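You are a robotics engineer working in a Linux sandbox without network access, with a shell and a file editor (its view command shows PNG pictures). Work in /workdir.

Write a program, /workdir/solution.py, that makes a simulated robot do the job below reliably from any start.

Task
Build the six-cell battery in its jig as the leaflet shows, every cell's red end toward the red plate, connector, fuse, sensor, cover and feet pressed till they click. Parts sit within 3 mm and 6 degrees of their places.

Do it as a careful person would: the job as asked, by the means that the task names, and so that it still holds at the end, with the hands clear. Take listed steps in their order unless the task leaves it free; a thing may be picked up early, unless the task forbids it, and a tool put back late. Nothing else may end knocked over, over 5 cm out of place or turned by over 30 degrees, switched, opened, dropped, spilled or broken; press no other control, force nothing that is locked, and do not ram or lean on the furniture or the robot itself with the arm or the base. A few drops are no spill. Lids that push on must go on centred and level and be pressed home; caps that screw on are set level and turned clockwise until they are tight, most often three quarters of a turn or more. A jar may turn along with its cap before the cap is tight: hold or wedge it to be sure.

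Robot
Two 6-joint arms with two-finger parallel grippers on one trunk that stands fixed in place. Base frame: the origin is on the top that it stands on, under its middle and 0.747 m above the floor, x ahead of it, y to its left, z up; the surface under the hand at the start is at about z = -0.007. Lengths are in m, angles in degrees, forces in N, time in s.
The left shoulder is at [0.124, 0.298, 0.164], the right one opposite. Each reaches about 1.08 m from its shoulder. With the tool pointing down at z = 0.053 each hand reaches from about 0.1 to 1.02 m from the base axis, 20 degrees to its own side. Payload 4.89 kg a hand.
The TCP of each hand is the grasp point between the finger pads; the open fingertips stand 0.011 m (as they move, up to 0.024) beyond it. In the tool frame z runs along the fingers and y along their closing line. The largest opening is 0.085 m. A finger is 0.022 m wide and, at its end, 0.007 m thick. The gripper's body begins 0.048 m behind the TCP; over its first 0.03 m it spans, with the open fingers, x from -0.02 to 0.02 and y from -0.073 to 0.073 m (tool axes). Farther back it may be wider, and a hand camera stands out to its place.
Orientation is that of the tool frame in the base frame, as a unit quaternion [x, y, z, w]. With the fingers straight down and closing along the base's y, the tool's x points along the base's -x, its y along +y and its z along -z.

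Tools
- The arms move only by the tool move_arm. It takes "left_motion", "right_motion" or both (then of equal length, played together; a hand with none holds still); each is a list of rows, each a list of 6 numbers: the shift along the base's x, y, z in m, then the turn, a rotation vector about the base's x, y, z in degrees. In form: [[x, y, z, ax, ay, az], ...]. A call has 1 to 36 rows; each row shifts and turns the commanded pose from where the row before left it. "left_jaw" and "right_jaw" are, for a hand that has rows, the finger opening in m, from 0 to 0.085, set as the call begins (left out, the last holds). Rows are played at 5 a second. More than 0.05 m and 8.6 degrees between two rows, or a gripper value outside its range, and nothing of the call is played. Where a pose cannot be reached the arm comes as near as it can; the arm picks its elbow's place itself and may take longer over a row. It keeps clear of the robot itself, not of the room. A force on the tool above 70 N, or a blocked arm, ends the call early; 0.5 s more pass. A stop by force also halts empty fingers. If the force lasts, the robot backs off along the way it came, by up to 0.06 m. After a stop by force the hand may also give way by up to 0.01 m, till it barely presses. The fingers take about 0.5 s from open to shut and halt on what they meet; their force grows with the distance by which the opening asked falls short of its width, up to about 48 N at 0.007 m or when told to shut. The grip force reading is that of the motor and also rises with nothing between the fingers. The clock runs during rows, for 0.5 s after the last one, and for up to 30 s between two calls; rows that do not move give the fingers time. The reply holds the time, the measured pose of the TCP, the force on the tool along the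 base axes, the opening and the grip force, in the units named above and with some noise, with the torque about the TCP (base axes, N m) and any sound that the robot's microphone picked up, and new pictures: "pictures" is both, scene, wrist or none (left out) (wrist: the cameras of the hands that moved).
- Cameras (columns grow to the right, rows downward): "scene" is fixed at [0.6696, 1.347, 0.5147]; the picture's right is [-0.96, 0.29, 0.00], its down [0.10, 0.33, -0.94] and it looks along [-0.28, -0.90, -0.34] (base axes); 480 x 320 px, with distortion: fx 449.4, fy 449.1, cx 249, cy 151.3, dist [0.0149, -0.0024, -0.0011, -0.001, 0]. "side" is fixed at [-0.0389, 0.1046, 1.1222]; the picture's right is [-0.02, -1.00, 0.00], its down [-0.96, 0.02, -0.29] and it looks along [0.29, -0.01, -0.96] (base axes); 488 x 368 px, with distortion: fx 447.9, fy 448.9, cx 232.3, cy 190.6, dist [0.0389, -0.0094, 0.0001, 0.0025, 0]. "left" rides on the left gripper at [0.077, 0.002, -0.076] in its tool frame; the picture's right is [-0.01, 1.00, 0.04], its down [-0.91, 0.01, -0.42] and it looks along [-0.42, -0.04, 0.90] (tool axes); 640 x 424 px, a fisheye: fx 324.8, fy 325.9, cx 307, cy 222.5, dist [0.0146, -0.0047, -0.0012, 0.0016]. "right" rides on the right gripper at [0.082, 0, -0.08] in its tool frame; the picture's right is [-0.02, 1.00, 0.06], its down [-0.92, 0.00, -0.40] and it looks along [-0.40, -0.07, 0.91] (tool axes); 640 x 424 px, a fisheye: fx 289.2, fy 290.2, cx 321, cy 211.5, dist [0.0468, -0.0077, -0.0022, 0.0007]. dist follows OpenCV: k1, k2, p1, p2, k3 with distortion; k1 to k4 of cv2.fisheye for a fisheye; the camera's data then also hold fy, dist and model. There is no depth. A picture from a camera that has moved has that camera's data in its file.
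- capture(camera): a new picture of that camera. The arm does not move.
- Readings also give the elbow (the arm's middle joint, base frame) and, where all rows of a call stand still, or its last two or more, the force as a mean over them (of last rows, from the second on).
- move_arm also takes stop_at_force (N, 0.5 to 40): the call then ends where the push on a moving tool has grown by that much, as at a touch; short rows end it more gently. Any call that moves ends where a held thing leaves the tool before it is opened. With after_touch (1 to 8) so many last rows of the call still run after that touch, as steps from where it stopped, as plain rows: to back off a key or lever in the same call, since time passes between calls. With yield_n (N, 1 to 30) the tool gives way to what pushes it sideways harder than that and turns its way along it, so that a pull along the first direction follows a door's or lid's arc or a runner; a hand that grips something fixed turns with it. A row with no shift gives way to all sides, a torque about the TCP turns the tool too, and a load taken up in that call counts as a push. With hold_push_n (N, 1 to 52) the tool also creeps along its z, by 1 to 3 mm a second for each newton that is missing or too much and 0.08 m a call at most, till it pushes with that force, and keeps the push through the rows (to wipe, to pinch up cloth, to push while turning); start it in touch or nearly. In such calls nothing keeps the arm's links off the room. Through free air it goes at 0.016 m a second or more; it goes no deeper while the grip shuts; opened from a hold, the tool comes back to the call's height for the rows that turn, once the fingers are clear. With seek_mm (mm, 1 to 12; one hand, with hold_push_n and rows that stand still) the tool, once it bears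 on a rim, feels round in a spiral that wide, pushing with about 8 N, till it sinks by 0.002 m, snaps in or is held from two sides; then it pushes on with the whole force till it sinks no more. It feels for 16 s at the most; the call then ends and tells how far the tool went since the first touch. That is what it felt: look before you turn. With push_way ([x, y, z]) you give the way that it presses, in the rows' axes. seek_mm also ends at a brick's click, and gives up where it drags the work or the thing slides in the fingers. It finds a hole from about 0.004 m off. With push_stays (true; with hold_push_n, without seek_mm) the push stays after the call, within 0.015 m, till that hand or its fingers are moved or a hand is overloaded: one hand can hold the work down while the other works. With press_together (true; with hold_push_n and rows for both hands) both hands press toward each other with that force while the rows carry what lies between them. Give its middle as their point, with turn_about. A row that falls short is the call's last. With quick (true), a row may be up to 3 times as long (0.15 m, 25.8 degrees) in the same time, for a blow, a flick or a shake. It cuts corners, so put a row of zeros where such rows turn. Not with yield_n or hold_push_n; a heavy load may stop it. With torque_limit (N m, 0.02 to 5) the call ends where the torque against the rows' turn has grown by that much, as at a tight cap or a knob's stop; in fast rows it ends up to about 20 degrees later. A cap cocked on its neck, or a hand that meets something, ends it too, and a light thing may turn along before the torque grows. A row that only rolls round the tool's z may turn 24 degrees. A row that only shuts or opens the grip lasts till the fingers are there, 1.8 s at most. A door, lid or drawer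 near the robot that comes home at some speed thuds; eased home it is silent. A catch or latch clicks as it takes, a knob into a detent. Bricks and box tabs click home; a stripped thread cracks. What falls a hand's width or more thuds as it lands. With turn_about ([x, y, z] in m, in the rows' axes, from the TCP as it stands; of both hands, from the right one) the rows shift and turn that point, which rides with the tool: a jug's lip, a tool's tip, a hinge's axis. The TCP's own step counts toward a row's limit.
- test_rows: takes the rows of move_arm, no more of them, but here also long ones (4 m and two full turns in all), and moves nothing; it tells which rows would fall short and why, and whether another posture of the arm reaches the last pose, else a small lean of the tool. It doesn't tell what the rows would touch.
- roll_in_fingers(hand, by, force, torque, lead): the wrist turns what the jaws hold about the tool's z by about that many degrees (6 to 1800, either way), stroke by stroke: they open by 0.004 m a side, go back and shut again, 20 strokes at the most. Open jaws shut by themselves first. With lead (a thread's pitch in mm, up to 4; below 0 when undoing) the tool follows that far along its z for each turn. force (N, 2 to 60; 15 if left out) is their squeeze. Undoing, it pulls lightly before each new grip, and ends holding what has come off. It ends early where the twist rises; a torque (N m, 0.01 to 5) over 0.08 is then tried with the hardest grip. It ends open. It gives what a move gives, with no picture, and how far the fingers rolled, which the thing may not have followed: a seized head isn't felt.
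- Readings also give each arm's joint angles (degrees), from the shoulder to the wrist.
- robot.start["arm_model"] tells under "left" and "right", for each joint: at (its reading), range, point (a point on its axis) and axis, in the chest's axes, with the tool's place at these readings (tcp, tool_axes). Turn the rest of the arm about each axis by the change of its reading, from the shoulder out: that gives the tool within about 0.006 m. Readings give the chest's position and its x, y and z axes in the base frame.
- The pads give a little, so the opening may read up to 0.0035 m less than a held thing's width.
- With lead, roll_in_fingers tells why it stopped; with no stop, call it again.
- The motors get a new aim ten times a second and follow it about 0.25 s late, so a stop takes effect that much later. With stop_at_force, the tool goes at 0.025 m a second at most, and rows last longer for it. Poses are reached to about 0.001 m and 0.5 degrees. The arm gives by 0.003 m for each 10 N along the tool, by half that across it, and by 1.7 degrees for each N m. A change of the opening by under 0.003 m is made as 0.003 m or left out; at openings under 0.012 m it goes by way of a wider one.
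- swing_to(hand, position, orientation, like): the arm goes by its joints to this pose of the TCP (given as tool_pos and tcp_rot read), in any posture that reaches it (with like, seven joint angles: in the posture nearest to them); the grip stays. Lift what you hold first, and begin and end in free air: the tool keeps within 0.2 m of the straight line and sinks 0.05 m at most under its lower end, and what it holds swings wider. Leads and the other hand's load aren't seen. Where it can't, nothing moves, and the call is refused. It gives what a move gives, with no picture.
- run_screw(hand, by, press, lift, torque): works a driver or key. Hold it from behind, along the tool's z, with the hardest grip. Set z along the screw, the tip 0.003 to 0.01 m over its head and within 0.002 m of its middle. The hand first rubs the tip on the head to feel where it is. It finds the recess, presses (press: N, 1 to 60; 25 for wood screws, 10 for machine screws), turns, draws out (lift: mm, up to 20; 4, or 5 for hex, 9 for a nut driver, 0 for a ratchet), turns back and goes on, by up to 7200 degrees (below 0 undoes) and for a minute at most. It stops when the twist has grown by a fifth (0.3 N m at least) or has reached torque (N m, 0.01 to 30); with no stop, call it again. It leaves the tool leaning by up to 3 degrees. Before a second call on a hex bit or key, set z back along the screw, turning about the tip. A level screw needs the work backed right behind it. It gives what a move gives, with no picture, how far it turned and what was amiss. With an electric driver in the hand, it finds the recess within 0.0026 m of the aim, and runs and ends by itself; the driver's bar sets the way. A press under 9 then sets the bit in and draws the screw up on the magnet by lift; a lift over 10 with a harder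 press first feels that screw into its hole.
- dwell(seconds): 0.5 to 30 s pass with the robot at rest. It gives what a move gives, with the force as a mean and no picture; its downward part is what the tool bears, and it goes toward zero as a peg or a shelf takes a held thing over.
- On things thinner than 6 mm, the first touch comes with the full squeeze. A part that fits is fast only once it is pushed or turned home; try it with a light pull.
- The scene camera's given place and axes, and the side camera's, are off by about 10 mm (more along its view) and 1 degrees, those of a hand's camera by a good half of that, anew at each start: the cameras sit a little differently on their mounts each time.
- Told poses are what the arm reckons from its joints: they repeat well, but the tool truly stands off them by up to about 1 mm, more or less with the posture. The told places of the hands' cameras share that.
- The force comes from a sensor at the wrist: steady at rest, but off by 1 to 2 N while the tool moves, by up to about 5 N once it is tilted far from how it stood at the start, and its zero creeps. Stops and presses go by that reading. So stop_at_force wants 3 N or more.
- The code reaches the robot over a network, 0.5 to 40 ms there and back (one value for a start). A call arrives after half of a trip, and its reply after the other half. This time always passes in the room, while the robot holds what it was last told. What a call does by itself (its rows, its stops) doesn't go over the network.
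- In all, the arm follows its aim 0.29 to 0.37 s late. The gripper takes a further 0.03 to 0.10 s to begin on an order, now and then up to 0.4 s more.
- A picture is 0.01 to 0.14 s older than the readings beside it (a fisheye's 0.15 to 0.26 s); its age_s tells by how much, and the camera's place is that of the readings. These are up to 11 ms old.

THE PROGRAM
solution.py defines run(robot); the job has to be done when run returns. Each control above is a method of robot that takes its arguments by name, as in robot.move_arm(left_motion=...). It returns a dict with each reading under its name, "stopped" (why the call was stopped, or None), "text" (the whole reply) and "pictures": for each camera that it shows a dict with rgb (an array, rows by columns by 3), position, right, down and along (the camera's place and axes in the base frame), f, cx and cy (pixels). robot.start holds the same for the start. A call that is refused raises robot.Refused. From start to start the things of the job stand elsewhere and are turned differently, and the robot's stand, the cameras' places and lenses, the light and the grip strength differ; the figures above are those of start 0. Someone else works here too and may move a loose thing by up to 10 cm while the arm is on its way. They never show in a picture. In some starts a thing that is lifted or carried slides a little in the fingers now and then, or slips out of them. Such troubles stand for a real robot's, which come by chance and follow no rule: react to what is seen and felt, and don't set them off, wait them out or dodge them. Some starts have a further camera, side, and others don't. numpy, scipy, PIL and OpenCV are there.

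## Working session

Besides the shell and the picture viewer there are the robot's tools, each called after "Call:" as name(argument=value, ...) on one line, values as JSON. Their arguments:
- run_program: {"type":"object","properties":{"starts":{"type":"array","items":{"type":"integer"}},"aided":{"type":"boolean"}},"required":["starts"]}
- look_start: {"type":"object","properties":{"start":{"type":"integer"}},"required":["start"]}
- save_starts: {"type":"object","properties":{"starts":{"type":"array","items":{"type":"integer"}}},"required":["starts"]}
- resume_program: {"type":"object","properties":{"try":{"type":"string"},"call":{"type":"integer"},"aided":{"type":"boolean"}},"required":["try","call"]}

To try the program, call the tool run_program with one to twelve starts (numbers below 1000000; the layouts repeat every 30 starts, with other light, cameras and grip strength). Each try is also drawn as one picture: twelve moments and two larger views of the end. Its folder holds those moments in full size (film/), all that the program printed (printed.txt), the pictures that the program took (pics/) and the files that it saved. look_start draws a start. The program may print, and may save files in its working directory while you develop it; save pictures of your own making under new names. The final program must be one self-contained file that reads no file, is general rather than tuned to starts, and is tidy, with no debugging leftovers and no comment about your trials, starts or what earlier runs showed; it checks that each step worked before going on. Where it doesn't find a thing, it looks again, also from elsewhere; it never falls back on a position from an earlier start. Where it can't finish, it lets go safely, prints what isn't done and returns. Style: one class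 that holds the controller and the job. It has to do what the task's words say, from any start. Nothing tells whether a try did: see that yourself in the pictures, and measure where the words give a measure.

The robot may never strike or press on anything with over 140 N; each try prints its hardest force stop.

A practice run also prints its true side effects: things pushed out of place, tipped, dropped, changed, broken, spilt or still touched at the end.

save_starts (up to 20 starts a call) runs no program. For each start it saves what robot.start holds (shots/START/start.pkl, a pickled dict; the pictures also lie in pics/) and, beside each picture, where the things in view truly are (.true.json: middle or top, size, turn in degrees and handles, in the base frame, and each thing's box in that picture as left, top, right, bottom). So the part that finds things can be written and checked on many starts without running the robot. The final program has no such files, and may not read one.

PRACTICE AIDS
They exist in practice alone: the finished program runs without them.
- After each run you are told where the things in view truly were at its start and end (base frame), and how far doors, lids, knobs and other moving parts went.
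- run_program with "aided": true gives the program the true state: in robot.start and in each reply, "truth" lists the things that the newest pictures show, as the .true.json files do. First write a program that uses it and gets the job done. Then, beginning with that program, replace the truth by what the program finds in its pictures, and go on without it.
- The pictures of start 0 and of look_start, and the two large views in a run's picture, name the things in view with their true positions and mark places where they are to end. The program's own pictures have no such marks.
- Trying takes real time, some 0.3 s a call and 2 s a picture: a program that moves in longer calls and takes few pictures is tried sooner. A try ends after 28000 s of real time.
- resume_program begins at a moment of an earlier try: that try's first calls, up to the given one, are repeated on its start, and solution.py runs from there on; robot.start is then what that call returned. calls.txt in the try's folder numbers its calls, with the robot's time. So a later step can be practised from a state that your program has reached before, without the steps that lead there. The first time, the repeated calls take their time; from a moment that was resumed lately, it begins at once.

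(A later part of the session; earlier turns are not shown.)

```bash
cd /workdir && cat src/f_bench.py
```

```text
    # ------------------------------------------------------------ the bench

    def learn_camera(self, views):
        """Notes one camera's place on its hand, its rays, and its colour cast as the fingers show it."""
        hand, (rows, columns) = views[0].hand, views[0].clear.shape
        lenses = np.array([inverse(view.tool) @ view.told for view in views])
        self.lens[hand] = pose(lenses[:, :3, 3].mean(0), Rotation.from_matrix(lenses[:, :3, :3]).mean().as_matrix())
        self.rays[hand] = sight_lines(views[0], np.dstack(np.meshgrid(range(columns), range(rows)))).astype(np.float32)
        knuckle = lattice(10, (48, 62), (-45, -32), 1.5) * MM
        greys = [np.median(sample(cv2.blur(np.float32(view.image), (3, 3)), project(view, placed(view.tool, knuckle * [1, side, 1]))), 0)
                 for view in views for side in (1, -1)]
        self.balance[hand] = np.float32(np.median([(grey[1] + 1) / (grey + 1) for grey in greys], 0) * [1, 1, 0.96])

    def top_view(self, views, feature, height):
        """The mean of a per-pixel feature over the bench, with one cell to two millimetres."""
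        spots = MAP_CORNER + 2 * MM * np.dstack(np.meshgrid(range(MAP_SHAPE[1] // 2), range(MAP_SHAPE[0] // 2)))
        spots = np.dstack([spots, np.full(spots.shape[:2], height)])
        total, weights = np.zeros((2,) + spots.shape[:2], np.float32)
        for view in views:
            x, y = np.maximum((view.camera[:2, 3] - MAP_CORNER - 0.4) / (2 * MM), 0).astype(int)
            near = np.s_[y:y + 400, x:x + 400]
            pixels = project(view, spots[near])
            weight = unit(spots[near] - view.camera[:3, 3])[..., 2] ** 8 * sample(view.clear, pixels)
            total[near] += weight * sample(np.float32(feature(view)), pixels)
            weights[near] += weight
        return total / (weights + 1e-3), spots

    @staticmethod
    def find_slab(chart, spots, allowed, half, headings):
        """The pose of the rectangle that stands out most from its surroundings in a top view."""
        reach = np.arange(-int(half[0] * 0.7), int(half[0] * 0.7) + 1)
        offsets = 2.0 * np.dstack(np.meshgrid(reach, reach))
        found = []
        for way in headings:
            spans = np.abs(offsets @ turn(EZ, way)[:2, :2])
            template = np.float32(2.0 * (spans < half).all(-1) - (spans < half + 18).all(-1))
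            match = np.where(allowed, cv2.filter2D(chart, -1, template), -np.inf)
            found.append((match.max(), pose(spots.reshape(-1, 3)[match.argmax()], turn(EZ, way))))
        return max(found, key=lambda each: each[0])[1]

    def green_only(self, view):
        """The view with nothing in it but the outline of the green table top."""
        green = np.clip(greenness(cv2.blur(view.image * self.balance[view.hand], (3, 3))), 0.01, 0.09)
        return altered(view, image=np.uint8(2800 * green[..., None]))

    def spot_jig(self, views):
        def ruddy(view):
            red, green, blue = cv2.split(view.image * self.balance[view.hand])
            return 2.0 * ((red > 1.13 * green) & (red > 1.2 * blue)) - 1

        chart, spots = self.top_view(views, ruddy, 0.005)
        allowed = (np.abs(spots[..., 0] - 0.33) < 0.2) & (np.abs(spots[..., 1]) < 0.45)
        return self.find_slab(chart, spots, allowed, JIG_HALF, range(-126, -53, 3))

    def calibrate(self, views, guess):
        """Finds both camera mounts, the kit's scale, and where each arm reckons the jig to be."""
        jig, pads = jig_model(), pad_model()
        slab = build_model([("orange", block(*JIG_HALF, (-9, 0)))], piece=7)
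        slab.smooth[:] = True
        hands = {hand: [view for view in views if view.hand == hand] for hand in SIDE}
        fingers = [altered(own[0], image=np.mean([view.image for view in own], 0), clear=own[0].lit, told=self.lens[hand])
                   for hand, own in hands.items()]
        near = [view for view in views if np.linalg.norm((view.told - guess)[:2, 3]) < 0.3
                and len(edges_in_sight(view, view.camera, jig, guess)[0]) > 80]

        def unpack(values):
            steps = dict(zip(SIDE, values[:24].reshape(2, 12)))
            return ({hand: nudged(pose(), step[:6]) for hand, step in steps.items()},
                    {hand: nudged(guess, step[6:]) for hand, step in steps.items()}, 1 + values[24] / 100)

        def scene(shown, model, close_ups):
            def entries(values):
                mounts, frames, scale = unpack(values)
                return ([(view, view.told @ mounts[view.hand], model, scaled(frames[view.hand], scale), ()) for view in shown]
                        + [(view, view.told @ mounts[view.hand], pads, pose(), ()) for view in close_ups])
            return entries

        spread = [7, 7, 7, 1, 1, 1, 10, 10, 10, 0.2, 0.2, 3] * 2 + [8]
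        values, _ = fit_edges(scene([self.green_only(view) for view in near], slab, []), spread, (28, 20, 12, 6))
        values, _ = fit_edges(scene(near, jig, []), spread, (4, 3), values)
        values, support = fit_edges(scene(near, jig, fingers * 10), spread, (5, 4, 3, 2, 2), values)
        if min(np.median(support[:len(near)]), *support[-2:]) < 0.35:
            return False
        self.mount, frames, self.scale = unpack(values)
        middle = np.mean(list(frames.values()), 0)
        self.jig = pose(middle[:3, 3], turn(EZ, heading(middle[:3, 0])))
        self.level = self.jig[2, 3] - JIG_HEIGHT
        for hand in SIDE:
            self.offset[hand] = (self.jig - frames[hand])[:3, 3]
            self.aim[hand] = shifted(self.aim[hand], self.offset[hand])
            for view in hands[hand]:
                view.told, view.tool = shifted(np.array([view.told, view.tool]), self.offset[hand])
                frame_view(view, self.mount[hand])
        return True

    def spot_leaflet(self, outlines, bench):
        """The pose and size at which the leaflet's sheet and foot stand out best from the green table."""
        side = lattice((174, 234), (8, 130), 0, 12.5)
        bands = np.vstack([side, side * [-1, 1, 1], lattice((-120, 120), (-30, 30), 0, 12.5)])
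        signs = np.tile(np.sign(np.maximum(np.abs(bands[:, 0]) - 204, -bands[:, 1])), 2)
        greens = [np.float32(np.dstack([view.clear * ((view.image[..., 0] > 140) - 0.5), view.clear])) for view in outlines]
        bounds = (-0.2, 0.14, -20, 0.92), (0.2, 0.3, 20, 1.18)
        values = self.chance.uniform(*bounds, (1500, 4))
        for step in np.geomspace(1, 0.1, 9):
            stands = bench @ pose(values[:, :2] @ [EX, EY], turn(values[:, 2:3] * EZ) * values[:, 3:, None])
            points = placed(stands, np.vstack([bands, bands @ LEAFLET_LEAN.T]) * MM)
            seen = sum(sample(green, project(view, points)) for view, green in zip(outlines, greens))
            order = np.argsort(-seen[..., 0] / (seen[..., 1] + 0.2) @ signs)
            values = np.tile(values[order[:20]], (20, 1))
            values[20:] = np.clip(values[20:] + self.chance.normal(0, step, (380, 4)) * (0.025, 0.012, 3, 0.05), *bounds)
        return stands[order[0]]

    @staticmethod
    def fit_on_bench(model, guess, views, spread, windows):
        """The pose and size, near a guess, at which something that stands on the bench fits the views' edges."""
        def frame(values):
            return scaled(nudged(guess, np.r_[values[:2], 0, 0, 0, values[2]]), 1 + values[3] / 100)
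        return frame(fit_edges(lambda values: [(view, view.camera, model, frame(values), ()) for view in views], spread, windows)[0])

    def find_trays(self, views):
        """Notes the jig and the trays that are bolted down on both sides of it."""
        self.fixtures = [(JIG, jig_model(), scaled(self.jig, self.scale))]
        for hand, size in (("left", 1.0), ("right", self.scale)):
            tray, guess = tray_model(hand), scaled(self.jig @ pose((-0.315 * SIDE[hand], 0.035, TRAY_HEIGHT - JIG_HEIGHT)), size)
            near = [view for view in views if np.linalg.norm((view.camera - guess)[:2, 3]) < 0.38]
            self.fixtures.append((TRAY, tray, self.fit_on_bench(tray, guess, near, (3, 3, 0.1, 0.1), (6, 4, 2))))

    def find_leaflet(self, views=()):
        """Looks at both sides of the leaflet from well clear of it, and maps the bench with it."""
        bench, views = shifted(self.jig, -JIG_HEIGHT * EZ), list(views)
        self.boxes = rough_boxes(bench)
        for side in (-1, 1):
            with contextlib.suppress(RuntimeError):
                views.append(self.look(placed(bench, (0.2 * side, 0.17, 0)), heading(bench[:3, :3] @ (0.3 * side, -1, 0)), 28, 0.31))
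        if len(views) < 2:
            raise RuntimeError("the leaflet can't be seen")
        outlines = [self.green_only(view) for view in views]
        self.map_bench(self.fit_on_bench(leaflet_model(), self.spot_leaflet(outlines, bench), outlines, (6, 6, 1.5, 2), (10, 6, 4, 3)))

    def map_bench(self, stand):
        """Maps the heights and colours of the table, of what is bolted to it, and of the leaflet at a pose."""
        bench = shifted(self.jig, -JIG_HEIGHT * EZ)
        leaflet = 0, leaflet_model(), scaled(stand @ pose(-0.003 * EY), 1.03)
        table = build_model([("green", block(640, (-380, 425), (-30, 0)))], piece=100)
        plinth = build_model([("black", block(103, 94, (-12, 0)))], piece=100)
        self.ground = np.full(MAP_SHAPE, self.level, np.float32)
        self.paint, self.fussy = np.zeros((2,) + MAP_SHAPE, np.uint8)
        self.surface = self.ground - MM
        for paint, model, frame in [(TABLE, table, bench), *self.fixtures, leaflet] + [(PLINTH, plinth, pose(BASE[hand] * [1, 1, 0])) for hand in SIDE]:
            before = self.surface.copy()
            stamp(self.surface, model, frame if paint != PLINTH else shifted(frame, max(0, self.level + MM / 4) * EZ))
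            self.paint[self.surface > before] = paint
            if paint != PLINTH:
                stamp(self.ground, model, frame)
        for centre, radius in ((BASE["left"], 86), (BASE["right"], 86), (np.zeros(3), 60)):
            cv2.circle(self.paint, ((centre[:2] - MAP_CORNER) / MM).round().astype(int), radius, 0, -1)
        details = [placed(self.fixtures[0][2], outline(*JIG_LABEL, 0) * MM), placed(bench, outline((595, 630), (370, 405), 0) * MM)]
        details += [placed(frame, (outline((-5, 5), (-5, 5), 0) + corner * (model.half / MM - 7.3)) * MM)
                    for _, model, frame in self.fixtures for corner in CORNERS[1::2]]
        for rim in details:
            cv2.fillConvexPoly(self.fussy, ((rim[:, :2] - MAP_CORNER) / MM).round().astype(np.int32), 1)
        self.boxes = leaflet_boxes(stand) + surroundings(bench)
        self.bare = self.ground
        self.map_battery()

    def map_battery(self, props=()):
        """Brings the height maps up to date with the fitted parts, and with loose ones that another may lie on."""
        built, self.fixed = np.full(MAP_SHAPE, -1, np.float32), self.fitted() + list(props)
        for part in self.fixed:
            stamp(built, part.kind.model, part.frame)
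        self.ground, self.rim = np.maximum(self.bare, built), widened(built, 2) - MM
        self.footing = -widened(-self.ground, 1)

    def read(self, view):
        """Prepares a view for finding parts, by tracing its rays down to the bare bench."""
        rays, eye = self.rays[view.hand] @ np.float32(view.camera[:3, :3].T), view.camera[:3, 3]
        slope = rays[..., :2] / np.minimum(rays[..., 2:], -0.2)

        def met(chart, height):
            return cv2.remap(chart, np.float32((eye[:2] - MAP_CORNER) / MM) + slope * np.float32((height - eye[2]) / MM), None, cv2.INTER_NEAREST)

        heights = np.full(view.clear.shape, self.level, np.float32)
        for height in self.level + MM * np.r_[1.5:15:2, 20:280:12]:
            if height < eye[2]:
                heights[met(self.surface, height) > height] = height
        paint = met(self.paint, heights[..., None])
        steps = cv2.morphologyEx(heights + paint, cv2.MORPH_GRADIENT, np.ones((2, 2))) > MM
        weigh_pixels(view, self.balance[view.hand], paint, widened(met(self.fussy, heights[..., None]) | steps, 2) > 0)
        return discounted(view, self.fitted())

    def get_bearings(self):
        """Surveys the bench, calibrates on the jig, and maps the bench and the parts on it."""
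        views = []
        self.draw_up()
        for attempt in range(3):
            views += self.survey(9 * attempt, SURVEY[:5])
            for hand in SIDE:
                self.learn_camera([view for view in views if view.hand == hand])
            guess = self.spot_jig(views)
            self.boxes = rough_boxes(guess)
            for hand in (self.hand, OTHER[self.hand]):
                views += self.sweep(hand, SURVEY[5:], 9 * attempt)
                for side, slant, distance in ((180, 24, 0.2), (180, 3, 0.17), (90, 14, 0.19), (-90, 14, 0.19), (-30, 28, 0.2)):
                    with contextlib.suppress(RuntimeError):
                        views.append(self.look(guess[:3, 3], SIDE[hand] * side + 25 * attempt, slant, distance, [hand]))
            if self.calibrate(views, guess):
                self.kinds, self.jig_shape = part_kinds(self.scale), jig_model(self.scale)
                self.site = self.jig, self.kinds["shell"].model.half + (0.008, 0.018, 0.03)
                self.find_trays(views)
                self.find_leaflet(views)
                self.take_stock([self.read(view) for view in views])
                self.doubts.append(self.site)
                return
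            self.boxes = UNSEEN
        raise RuntimeError("the jig wasn't found")
```

```bash
cd /workdir && cat src/g_find.py
```

```text
    # ------------------------------------------------------------ finding parts

    def settled(self, model, frames):
        """The poses, raised or lowered till the model touches the bare bench; the very rim of a step doesn't count."""
        points = placed(frames, np.vstack([model.corners, model.points]))
        return shifted(frames, (under(self.footing, points) - points[..., 2]).max(-1)[..., None] * EZ)

    def beneath(self, part):
        """The loose parts over which a part has come to lie."""
        earlier = itertools.takewhile(lambda other: other is not part, self.parts)
        return [other for other in earlier if other.seat is None
                and overlap(altered(part, frame=shifted(part.frame, (other.frame - part.frame)[2, 3] * EZ)), other, 0.04, -MM)]

    def rest_on(self, props, views):
        """Counts some loose parts as bench for the search that follows; returns the views for it."""
        self.map_battery(props)
        return [discounted(view, props) for view in views]

    def cut_outs(self, kind, spot, views, skip=None):
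        """Up to three near views of a spot from different sides, marked for a kind of part."""
        points = np.vstack([spot + CORNERS * kind.model.half.max() * [0.6, 0.6, 0], [spot] * 4])
        rays = np.array([view.camera[:3, 3] - spot for view in views])
        worth = np.array([sample(view.clear, project(view, points)).mean() ** 3 for view in views]) * rays[:, 2] / dot(rays, rays) ** 1.5
        others = [(part.kind.model, part.frame) for part in without(self.parts, skip, *self.fixed) if np.linalg.norm(part.frame[:3, 3] - spot) < 0.3]
        chosen = []
        while not chosen or len(chosen) < 3 and worth.max() > 0:
            chosen.append(marked(altered(views[worth.argmax()], rim=self.rim), kind.model, spot, others))
            worth *= np.minimum(np.linalg.norm(unit(rays) - unit(rays[worth.argmax()]), axis=1), 0.7)
        return chosen

    def search(self, kind, spot, views):
        """For each way in which a kind of part can rest, its likeliest rough poses near a spot."""
        model, size = kind.model, kind.model.half.max()
        slope = min(50 * np.ptp(under(self.ground, spot + lattice((-size, size), (-size, size), 0, size / 6))) / size, 50) * (size < 0.06)

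        def frames(values, rest):
            axes = turn(values[:, 2:3] * EZ) @ turn(values[:, 3:] @ [EX, EY]) @ rest
            return self.settled(model, pose(spot + values[:, :2] @ [EX, EY], axes))

        found = []
        for rest in kind.rests:
            half, stride = np.abs(rest) @ model.half, 0.002 + size / 12
            values = self.chance.uniform(-1, 1, (int((100 + 6000 * size) * (1 + slope / 30)), 5)) * np.r_[0.8 * half[:2], 180, slope, slope]
            values[:int(100 + 6000 * size), 3:] = 0
            values[:, :2] = (turn(values[:, 2:3] * EZ)[:, :2, :2] @ values[:, :2, None])[..., 0]
            noise = np.r_[stride, stride, 75 * stride / size, np.minimum(0.14 / half[1::-1], 5) + slope / 8]
            for step in np.geomspace(1, 0.0004 / stride, int(6 + 110 * size)):
                trials = frames(values, rest)
                merit, share = pose_scores(model, trials, views)
                if step < 0.7 and share.max() < 0:
                    break
                merit -= np.abs(merit).max() * 0.015 * trials[:, 2, 3] / MM
                best = values[np.argsort(-merit)[:int(4 + 12 * step)]]
                change = self.chance.normal(0, step * noise, (80, 5)) * (self.chance.random((80, 5)) < 0.7)
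                change[::5, 2] += 180
                values = np.vstack([best, self.chance.choice(best, 80) + change])
            found += [frames(values[:1], rest)[0] @ pose(axes=flip) for flip in kind.flips if (rest @ flip - rest)[2, 2] > -0.7]
        return found

    def levelled(self, kind, frame):
        """The nearest pose in which a part rests without leaning."""
        ups = np.array([(rest @ flip @ twin)[2] for rest in kind.rests for flip in kind.flips for twin in kind.twins])
        up = frame[:3, :3] @ ups[np.argmax(ups @ frame[2, :3])]
        return self.settled(kind.model, nudged(frame, np.r_[0, 0, 0, unit(np.cross(up, EZ)) * np.degrees(np.arccos(min(up[2], 1)))]))

    def identify(self, kind, guesses, views, hops=0):
        """The part at the best of some poses once they are fitted; hops are further guesses made round the best."""
        model, found = kind.model, []
        jumps = np.r_[np.minimum(1 + 0.1 * model.half / MM, 7), np.minimum(0.15 / model.half[[1, 0, 0]], 8)]
        for guess in list(guesses) + [None] * hops:
            if guess is None:
                guess = found[0].frame @ nudged(pose(), self.chance.normal(0, jumps) * (self.chance.random(6) < (0.8, 0.4, 0.4, 0.4, 0.3, 0.3)))
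            free = self.refine(model, guess, views)
            level = self.refine(model, self.levelled(kind, free[0]), views, SLIDING)
            flat = np.ptp(under(self.ground, placed(level[0], model.points))) < MM
            fits = [(*level, 1), (*free, 0.5 if flat else 0.75)]
            if not flat:
                fits.append((*self.refine(model, self.settled(model, free[0]), views, SLIDING), 0.92))
            for (frame, support, odds), evidence, share in zip(fits, *pose_scores(model, np.array([fit[0] for fit in fits]), views)):
                found.append(Record(kind=kind, frame=frame, evidence=evidence * support ** 1.5 * odds, trust=share + support - 0.4, seat=None, presses=0))
            found.sort(key=lambda part: -part.evidence)
        rims = lettering(kind.rim, found[0].frame @ pose(axes=kind.twins), views) if kind.rim else []
        if rims and (np.mean(rims) < DARK_RIM) != (kind.colour == "black"):
            return altered(found[0], evidence=found[0].evidence / 2, trust=found[0].trust / 2)
        return found[0]

    def refine(self, model, frame, views, spread=(3, 3, 1.5, 4, 4, 5), windows=(5, 3, 2)):
        """The pose with the model's edges drawn onto those of the views, and how well they agree."""
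        blockers = [(part.kind.model, part.frame) for part in self.fixed if box_gap(frame[:3, 3], part.frame, part.kind.model.half) < 0.02]
        step, support = fit_edges(lambda values: [(view, view.camera, model, nudged(frame, values), blockers) for view in views],
                                  spread, windows)
        return nudged(frame, step), support.mean()

    def sightings(self, kind, views, count):
        """Searches the spots where the views show a kind's colour; the likeliest come first."""
        def hint(view):
            like = np.maximum(likeness(kind.colour, view.shades), likeness(kind.colour, view.shades, SIDE_LIGHT))
            return like * np.maximum(view.odd, 0.7 * dot(view.grain, view.grain) * view.sure * view.bench)

        chart, spots = self.top_view(views, hint, self.level + 0.01)
        taken = np.full(MAP_SHAPE, -1, np.float32)
        for part in without(self.parts, *self.fixed):
            stamp(taken, part.kind.model, part.frame)
        chart[widened(taken[::2, ::2], 4) > -1] = 0
        size = kind.model.half.max()
        chart = cv2.GaussianBlur(chart, (0, 0), min(size / (5 * MM), 5))
        peaks = np.flatnonzero((chart == widened(chart, int(6 + 150 * size))) & (chart > 0.06 * chart.max() + 0.005))
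        peaks = peaks[np.argsort(-chart.flat[peaks])[:count]]
        for spot in spots.reshape(-1, 3)[peaks]:
            near = self.cut_outs(kind, spot, views)
            part = self.identify(kind, self.search(kind, spot, near), near)
            part.trust -= 1.2 * np.linalg.norm(near[0].camera[:3, 3] - spot) * (len(near) == 1)
            part.trust -= 0.15 * sum(name == kind.name and np.linalg.norm(part.frame[:3, 3] - place) < 0.015 for name, place in self.dismissed)
            part.trust -= 0.3 * sum(any(overlap(part, other, share, 0) for other in self.loose()) for share in (0.05, 0.4))
            yield part

    def missing(self, name):
        return max(len(self.kinds[name].seats) - sum(part.kind.name == name for part in self.parts), 0)

    def take_stock(self, views, faintest=0.27):
        """Adds the missing parts that the views show; where kinds compete for a spot the better fit wins."""
        large, bright = ("cover", "shell"), ("plus plate", "fuse", "sensor")
        for names, least, heaped in ((large, 0.3, False), (large, 0.3, True), (("cell",), 0.4, False), (bright, 0.45, False),
                                     (self.kinds, 0.5, False), (self.kinds, 0.5, True), (self.kinds, faintest, False)):
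            shown = self.rest_on(self.loose() * heaped, views)
            found = [part for name in names if self.missing(name)
                     for part in self.sightings(self.kinds[name], shown, self.missing(name) + (16 if least == faintest else 6))
                     if part.trust > min(least, 0.27)]
            rivals = []
            for part in sorted(found, key=lambda part: -part.evidence):
                group = next((group for group in rivals if overlap(part, group[0])), None)
                if group:
                    group.append(part)
                else:
                    rivals.append([part])
            wanted = [name for name in names for _ in range(self.missing(name))]
            picks = [[next((part for part in group if part.kind.name == name), None) for group in rivals] for name in wanted]
            merits = np.array([[part.trust * max(part.evidence, 1) / max(group[0].evidence, 1) if part else 0
                                for part, group in zip(row, rivals)] for row in picks], ndmin=2)
            self.parts += [picks[row][column] for row, column in zip(*linear_sum_assignment(-merits)) if merits[row, column] > least]

    def look_round(self, spot):
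        """Adds the missing parts that two wide views of a spot show."""
        first = self.look(spot, None, 12, 0.29)
        second = self.look(spot, heading(spot - first.camera[:3, 3]) + 70, 22, 0.29)
        self.take_stock([self.read(first), self.read(second)], 0.4)

    def find_again(self, part, spot):
        """Forgets where a part was, and looks for it round a spot."""
        self.parts = without(self.parts, part)
        self.look_round(spot)

    def check_place(self, frame, half):
        """Looks for parts that have come to lie within a box; each is taken for the nearest one of its kind."""
        known, self.parts = self.parts, self.fitted()
        try:
            self.look_round(frame[:3, 3])
            seen, strays = self.loose(), self.loose_within(frame, half)
        finally:
            self.parts = known
        for stray in strays:
            alike = sorted(self.loose(stray.kind.name), key=lambda part: np.linalg.norm((part.frame - stray.frame)[:3, 3]))
            if alike and (overlap(stray, alike[0]) or not self.missing(stray.kind.name)):
                self.parts = without(self.parts, alike[0])
        self.parts = self.parts + strays
        for part in seen:
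            if self.missing(part.kind.name) and not any(overlap(part, other, 0.05) for other in self.parts):
                self.parts.append(part)

    def fetch(self, name):
        """The likeliest and nearest loose part of a kind; while none is known, the ways of searching take turns."""
        for _ in range(3):
            if not self.loose(name):
                self.searches += 1
                (self.comb, self.search_bench, self.review)[self.searches % 3]()
        if not self.loose(name):
            raise RuntimeError(f"no {name} was found")
        return min(self.loose(name), key=lambda part: np.linalg.norm(part.frame[:3, 3] - BASE[self.hand]) - 3 * min(part.trust, 0.5))

    def review(self):
        """Looks closely at the parts for which a missing one may have been mistaken."""
        for part in [part for name in LOOK_ALIKES for part in self.loose(name)]:
            with contextlib.suppress(RuntimeError):
                if any(map(self.missing, LOOK_ALIKES)):
                    self.examine(part)

    def search_bench(self):
        self.take_stock([self.read(view) for view in self.survey(self.chance.uniform(-3, 15))], 0.15)

    def comb(self):
        """Searches the trays and the jig, on which some parts hardly show, with close and slanting views."""
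        views = []
        for spot in placed(self.jig, COMBED):
            with contextlib.suppress(RuntimeError):
                views.append(self.read(self.look(spot, self.chance.uniform(0, 360), 32, 0.2)))
        self.take_stock(views, 0.15)

    def recognise(self, kind, part, views):
        """What close views show of a kind of part at the place of a known one."""
        spot = part.frame[:3, 3]
        views = self.cut_outs(kind, spot, views, part)
        seats = [shifted(self.seat_pose(kind, seat), proud * EZ) for seat in self.free_seats(kind) for proud in (0, 0.004, 0.008)]
        guesses = [frame for frame in [part.frame] + seats if np.linalg.norm(frame[:3, 3] - spot) < 0.03]
        found = self.identify(kind, self.search(kind, spot, views) + guesses, views, 14)
        if kind.sign:
            found.frame = self.right_way_round(kind, found.frame, views)
        if kind.axis is not None:
            rolled = found.frame @ pose(axes=turn(np.outer(range(0, 360, 2), kind.axis)))
            found.frame = rolled[np.argmax(rolled[:, 2, 2] - rolled[:, 2, 0])]
        return found

    def examine(self, part):
        """Pins a loose part down, what it is and which way round it lies, from close views on both its long sides and on an end."""
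        kind, spot = part.kind, part.frame[:3, 3]
        side = heading(part.frame[:3, 0 if abs(part.frame[2, 0]) < 0.7 else 2]) + 90 + self.chance.uniform(-15, 15)
        side += 180 * (abs(wrapped(side - heading(self.aim[self.hand][:3, 0]))) > 90)
        end = 90 * np.sign(wrapped(heading(BASE[self.hand] - spot) - side))
        views = [self.read(self.look(spot, side + way, slant, 0.145 + 0.4 * kind.model.half[0])) for way, slant in ((0, 38), (end, 20), (180, 38))]
        views = self.rest_on(self.beneath(part), views)
        found = self.recognise(kind, part, views)
        if kind.name in LOOK_ALIKES and found.trust < 0.7:
            rivals = [self.recognise(self.kinds[name], part, views) for name in LOOK_ALIKES if name != kind.name and self.free_seats(self.kinds[name])]
            found = max([rival for rival in rivals if rival.trust > 0.35 and rival.evidence > 1.3 * found.evidence] or [found], key=lambda each: each.evidence)
        if found.kind is not kind or found.trust < (0.19 if part.presses or self.seat_under(found) is None else 0.05):
            self.parts += [found] * (found.kind is not kind and not any(overlap(found, other) for other in self.parts if other.kind is found.kind))
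            self.find_again(part, spot)
            self.dismissed.append((kind.name, spot))
            raise RuntimeError(f"the {kind.name} wasn't where it had been seen")
        part.frame, part.trust = found.frame, found.trust

    def right_way_round(self, kind, frame, views):
        """Of the poses with the same outline, the one that puts a part's print where the views show it."""
        def clearness(flip):
            marks = lettering(kind.sign, flip @ pose(axes=kind.twins), views)
            return max(marks + [0.9] * int(flip[2, 2] < -0.7), default=1 + 0.05 * flip[2, 2])

        best = max(frame @ pose(axes=np.array(kind.flips)), key=clearness)
        return self.identify(kind, [best], views).frame

    def confirm(self, part, view):
        """Corrects a part's pose from the hand that is about to take it."""
        kind, spot = part.kind, part.frame[:3, 3]
        views = self.cut_outs(kind, spot, self.rest_on(self.beneath(part), [view]), part)
        frame, support = self.refine(kind.model, part.frame, views, SLIDING, (6, 4, 3, 2))
        if support + pose_scores(kind.model, frame[None], views)[1][0] < 0.42:
            self.find_again(part, spot)
            raise RuntimeError(f"the {kind.name} has moved")
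        part.frame = frame
```

```bash
cd /workdir && cat src/h_plan.py
```

```text
    # ------------------------------------------------------------ planning

    def relief(self, skip=None):
        """The heights of the bench and of all parts but one."""
        relief = self.ground.copy()
        for part in self.parts:
            if part is not skip:
                stamp(relief, part.kind.model, part.frame)
        return relief

    def fitted(self, name=None):
        return [part for part in self.parts if name in (part.kind.name, None) and part.seat is not None]

    def loose(self, name=None):
        return [part for part in self.parts if name in (part.kind.name, None) and part.seat is None]

    def free_seats(self, kind):
        return sorted(set(range(len(kind.seats))) - {part.seat for part in self.fitted(kind.name)})

    def seat_pose(self, kind, seat):
        shell = self.fitted("shell")
        return (shell[0].frame if shell else shifted(self.jig, kind.model.half[2] * EZ)) @ kind.seats[seat]

    def seat_under(self, part):
        """The free seat in whose mouth a loose part already stands the right way round, or None."""
        for seat, twin in itertools.product(self.free_seats(part.kind), part.kind.twins):
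            miss = step_between(self.seat_pose(part.kind, seat) @ pose(axes=twin), part.frame)
            if (np.abs(miss) < (2.5, 2.5, 9, 10, 10, 23 if part.kind.name == "foot" else 6)).all():
                return seat
        return None

    def free_spots(self, part, relief):
        """Some places on the bare table, with room round them, that both arms reach with ease."""
        space = cv2.distanceTransform(np.uint8((relief < self.level + MM) & (self.paint == TABLE)), cv2.DIST_L2, 3) * MM
        spots = placed(self.jig, lattice((-0.45, 0.45), (-0.26, 0.3), -JIG_HEIGHT, 0.01))
        reaches = np.array([np.linalg.norm((spots - BASE[hand])[:, :2], axis=1) for hand in SIDE])
        spare = under(space, spots) - part.kind.model.half[0]
        merit = (np.minimum(spare, 0.05) - 0.4 * np.abs(reaches - reaches.clip(0.36, 0.7)).sum(0)
                 - 0.6 * np.maximum(0.2 - np.linalg.norm(spots[:, :2], axis=1), 0) - (spare < 0.008)
                 - 0.8 * np.maximum(0.13 - box_gap(spots + 0.1 * EZ, *self.boxes[0]), 0))
        chosen = []
        while len(chosen) < 5:
            chosen.append(spots[merit.argmax()])
            merit[np.linalg.norm(spots - chosen[-1], axis=1) < 0.07] -= 0.5
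        return chosen

    def picks(self, kind, frame, reliefs):
        """The ways to take a part at a pose, as (hand, indices of grasps, their merits, opening)."""
        grasps = kind.grasps
        tools = frame @ grasps.frames
        misses = [tool for _, tool in self.failed if box_gap(tool[:3, 3], frame, kind.model.half) < 0.03]
        for width, slack in itertools.product(np.unique(grasps.widths), (0.012, 0.006)):
            opening = min(width + slack, WIDEST)
            index = np.flatnonzero((grasps.widths == width) & (opening > width + 0.0015) & (tools[:, 2, 2] < STEEPEST) & (np.abs(tools[:, 2, 1]) < 0.5))
            near, wide = (headroom(relief, tools[index], gripper_points(width, opening)) for relief in reliefs)
            merits = (grasps.merits[index] - 1.2 * tools[index, 2, 2] + 60 * np.minimum(near, 0.0025)
                      + 60 * np.clip(wide, -0.004, 0) + 40 * slack)
            merits -= 0.25 * sum(np.abs(tools[index, :3, 1] @ tool[:3, 1]) > 0.9 for tool in misses[1:])
            index, merits = index[near > 0.6 * MM], merits[near > 0.6 * MM]
            if len(index):
                keys = np.c_[grasps.groups[index], (tools[index, :3, 3] / 0.005).round()]
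                _, some, spread = np.unique(keys, return_index=True, return_inverse=True, axis=0)
                for hand in SIDE:
                    ease = self.ease(hand, tools[index[some]], opening)[spread.ravel()]
                    tried = [np.abs((tools[index] - tool) * (1, 1, 1, 10)).max((1, 2)) < 0.2 for who, tool in self.failed if who == hand]
                    able = (ease > -1) & (sum(tried) < 2)
                    yield hand, index[able], (merits + ease - 0.15 * len(tried) - 0.4 * sum(tried))[able], opening

    def ease(self, hand, tools, opening):
        """How much low tool poses suit an arm; -1 where it can't get there and away again."""
        room = np.minimum(self.best_room(hand, tools, opening=opening, low=True), self.best_room(hand, self.hovering(tools, 0.015), opening=opening))
        reach = np.linalg.norm(tools[:, :3, 3] - BASE[hand], axis=1)
        return np.where(room > 0.002, 25 * np.minimum(room, 0.01) - 0.3 * reach - np.maximum(reach - 0.8, 0) + 0.03 * (hand == self.hand), -1)

    def transfers(self, part, picks, goals, relief, seat):
        """The ways to bring a part to any of some goals, best first."""
        kind, found = part.kind, []
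        if seat is None:
            longest_drop, dislikes = 0.005 if abs(goals[0][2, 2]) < 0.5 else 0.3 * MM, (300, 1)
        else:
            longest_drop, dislikes = 0.012 if kind.name == "cell" else 0.003, (70, 6)
        twins = pose(axes=np.array(kind.twins if seat is not None or len(kind.twins) < 3 else [np.eye(3)]))
        for hand, index, merits, opening in picks:
            if not len(index):
                continue
            width, options = kind.grasps.widths[index[0]], []
            points = gripper_points(width, width + RELEASE)
            for rank, (goal, twin) in enumerate(itertools.product(goals, twins)):
                tools = goal @ twin @ kind.grasps.frames[index]
                able = np.flatnonzero(tools[:, 2, 2] < (STEEPEST if seat is None else -0.9 if kind.model.half[0] < 0.1 else -0.68))
                drops = np.maximum(MM - headroom(relief, tools[able], points), 0)
                total = merits[able] - np.dot(dislikes, (drops, 1 + tools[able, 2, 2])) - 0.3 * rank / len(goals) / len(twins)
                order = np.argsort(-total)
                order = order[drops[order] < longest_drop]
                for best in order[np.unique(kind.grasps.groups[index[able[order]]], return_index=True)[1]]:
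                    options.append(Record(part=part, hand=hand, grasp=kind.grasps.frames[index[able[best]]], width=width, opening=opening,
                                          goal=goal @ twin, twin=twin, seat=seat, merit=total[best], taker=None))
            options = sorted(options, key=lambda option: -option.merit)[:400]
            if options:
                ease = self.ease(hand, np.array([option.goal @ option.grasp for option in options]), width + RELEASE)
                found += [altered(option, merit=option.merit + each) for option, each in zip(options, ease) if each > -1]
        return sorted(found, key=lambda option: -option.merit)

    def plan(self, part, frame, stages=(0, 1, 2, 3)):
        """The next move for a part, or None: to its seat (0), else onto a free spot, upright (1), lying (2) or just as it is (3)."""
        kind, relief = part.kind, self.relief(part)
        reliefs = widened(relief, 2), widened(relief, 5)
        picks = list(self.picks(kind, frame, reliefs))
        for stage in stages:
            if stage == 0 and kind.name == "board" and frame[2, 2] < 0.5:
                options = self.hand_overs(part, frame, relief)
            elif stage == 0:
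                seat = self.seat_under(altered(part, frame=frame)) or self.free_seats(kind)[0]
                options = self.transfers(part, picks, [self.seat_pose(kind, seat)], widened(relief, 1), seat)
            else:
                rest = kind.rests[min(stage, len(kind.rests)) - 1] if stage < 3 else self.levelled(kind, frame)[:3, :3]
                goals = [pose(spot, turn(EZ, way) @ rest) for spot in self.free_spots(part, relief) for way in range(0, 360, 30)]
                options = self.transfers(part, picks, self.settled(kind.model, np.array(goals)), reliefs[1], None)
            for option in options[:60:6]:
                if stage != 2 or self.plan(part, option.goal, (1, 0)):
                    return option
        return None

    def hand_overs(self, part, frame, relief):
        """At most one way to take the lying board by its long edges, near an end, and pass it to the other hand."""
        kind, (length, _, height) = part.kind, part.kind.model.half
        levelling = pose(axes=turn(EX, np.degrees(np.arctan2(frame[2, 2], frame[2, 1]))))
        ends, shares, leans, depths = np.array(list(itertools.product((1, -1), (0.75, 0.55, 0.95), (0, 20, 40), np.arange(1.7, 5, 0.2) * MM))).T
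        axes = turn(np.outer(-ends * leans, EZ)) @ turn(EX, 90) @ turn(np.outer(90 - 90 * ends, EZ))
        corners = np.outer(ends * shares * length, EX) - np.outer(depths - np.sin(np.radians(leans)) * PAD_WIDTH / 2, EY)
        edges = Record(frames=pose(corners - tip_reach(2 * height) * axes[:, :, 2], axes), widths=np.full(len(ends), 2 * height),
                       merits=400 * depths - leans / 30 - np.abs(shares - 0.75), groups=ends + leans)
        gives = [(merit, hand, edges.frames[each], opening)
                 for hand, index, merits, opening in self.picks(altered(kind, grasps=edges), frame @ levelling, (widened(relief, 2), widened(relief, 5)))
                 for each, merit in zip(index, merits)]
        meetings = np.array([pose(spot + 0.085 * EZ, turn(EZ, way) @ turn(EX, roll))
                             for spot in self.free_spots(part, relief) for way in range(0, 360, 15) for roll in (35, 45, 55)])
        for _, hand, grasp, opening in sorted(gives, key=lambda give: -give[0])[:60:4]:
            frames, away = kind.grasps.frames, -np.sign(grasp[0, 3])
            index = np.flatnonzero((frames[:, 2, 2] < -0.99) & (frames[:, 0, 0] * away > 0.9) & ((frames[:, 0, 3] - grasp[0, 3]) * away > 0.046))
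            takes = self.transfers(part, [(OTHER[hand], index, kind.grasps.merits[index], 0.022)], [self.seat_pose(kind, 0)], widened(relief, 1), 0)
            if takes:
                tools = {hand: meetings @ grasp, OTHER[hand]: meetings @ takes[0].grasp}
                room = np.min([self.room(each, tools[each] @ pose(back * EZ), tools[OTHER[each]], 0.03) for each in SIDE for back in (-0.03, -0.08)], 0)
                strain = sum(np.abs(arm_state(each, tools[each])[0][:, 2:] - (100, 110, 90, 0)) @ (1, 0.5, 1, 0.3) for each in SIDE)
                if room.max() > 0.008:
                    meeting = meetings[np.argmin(strain + 1000 * (room < 0.008))]
                    return [Record(part=part, hand=hand, grasp=levelling @ grasp, width=2 * height, opening=opening, seat=0,
                                   goal=meeting @ inverse(levelling), taker=altered(takes[0], grip=meeting @ takes[0].grasp))]
        return []
```

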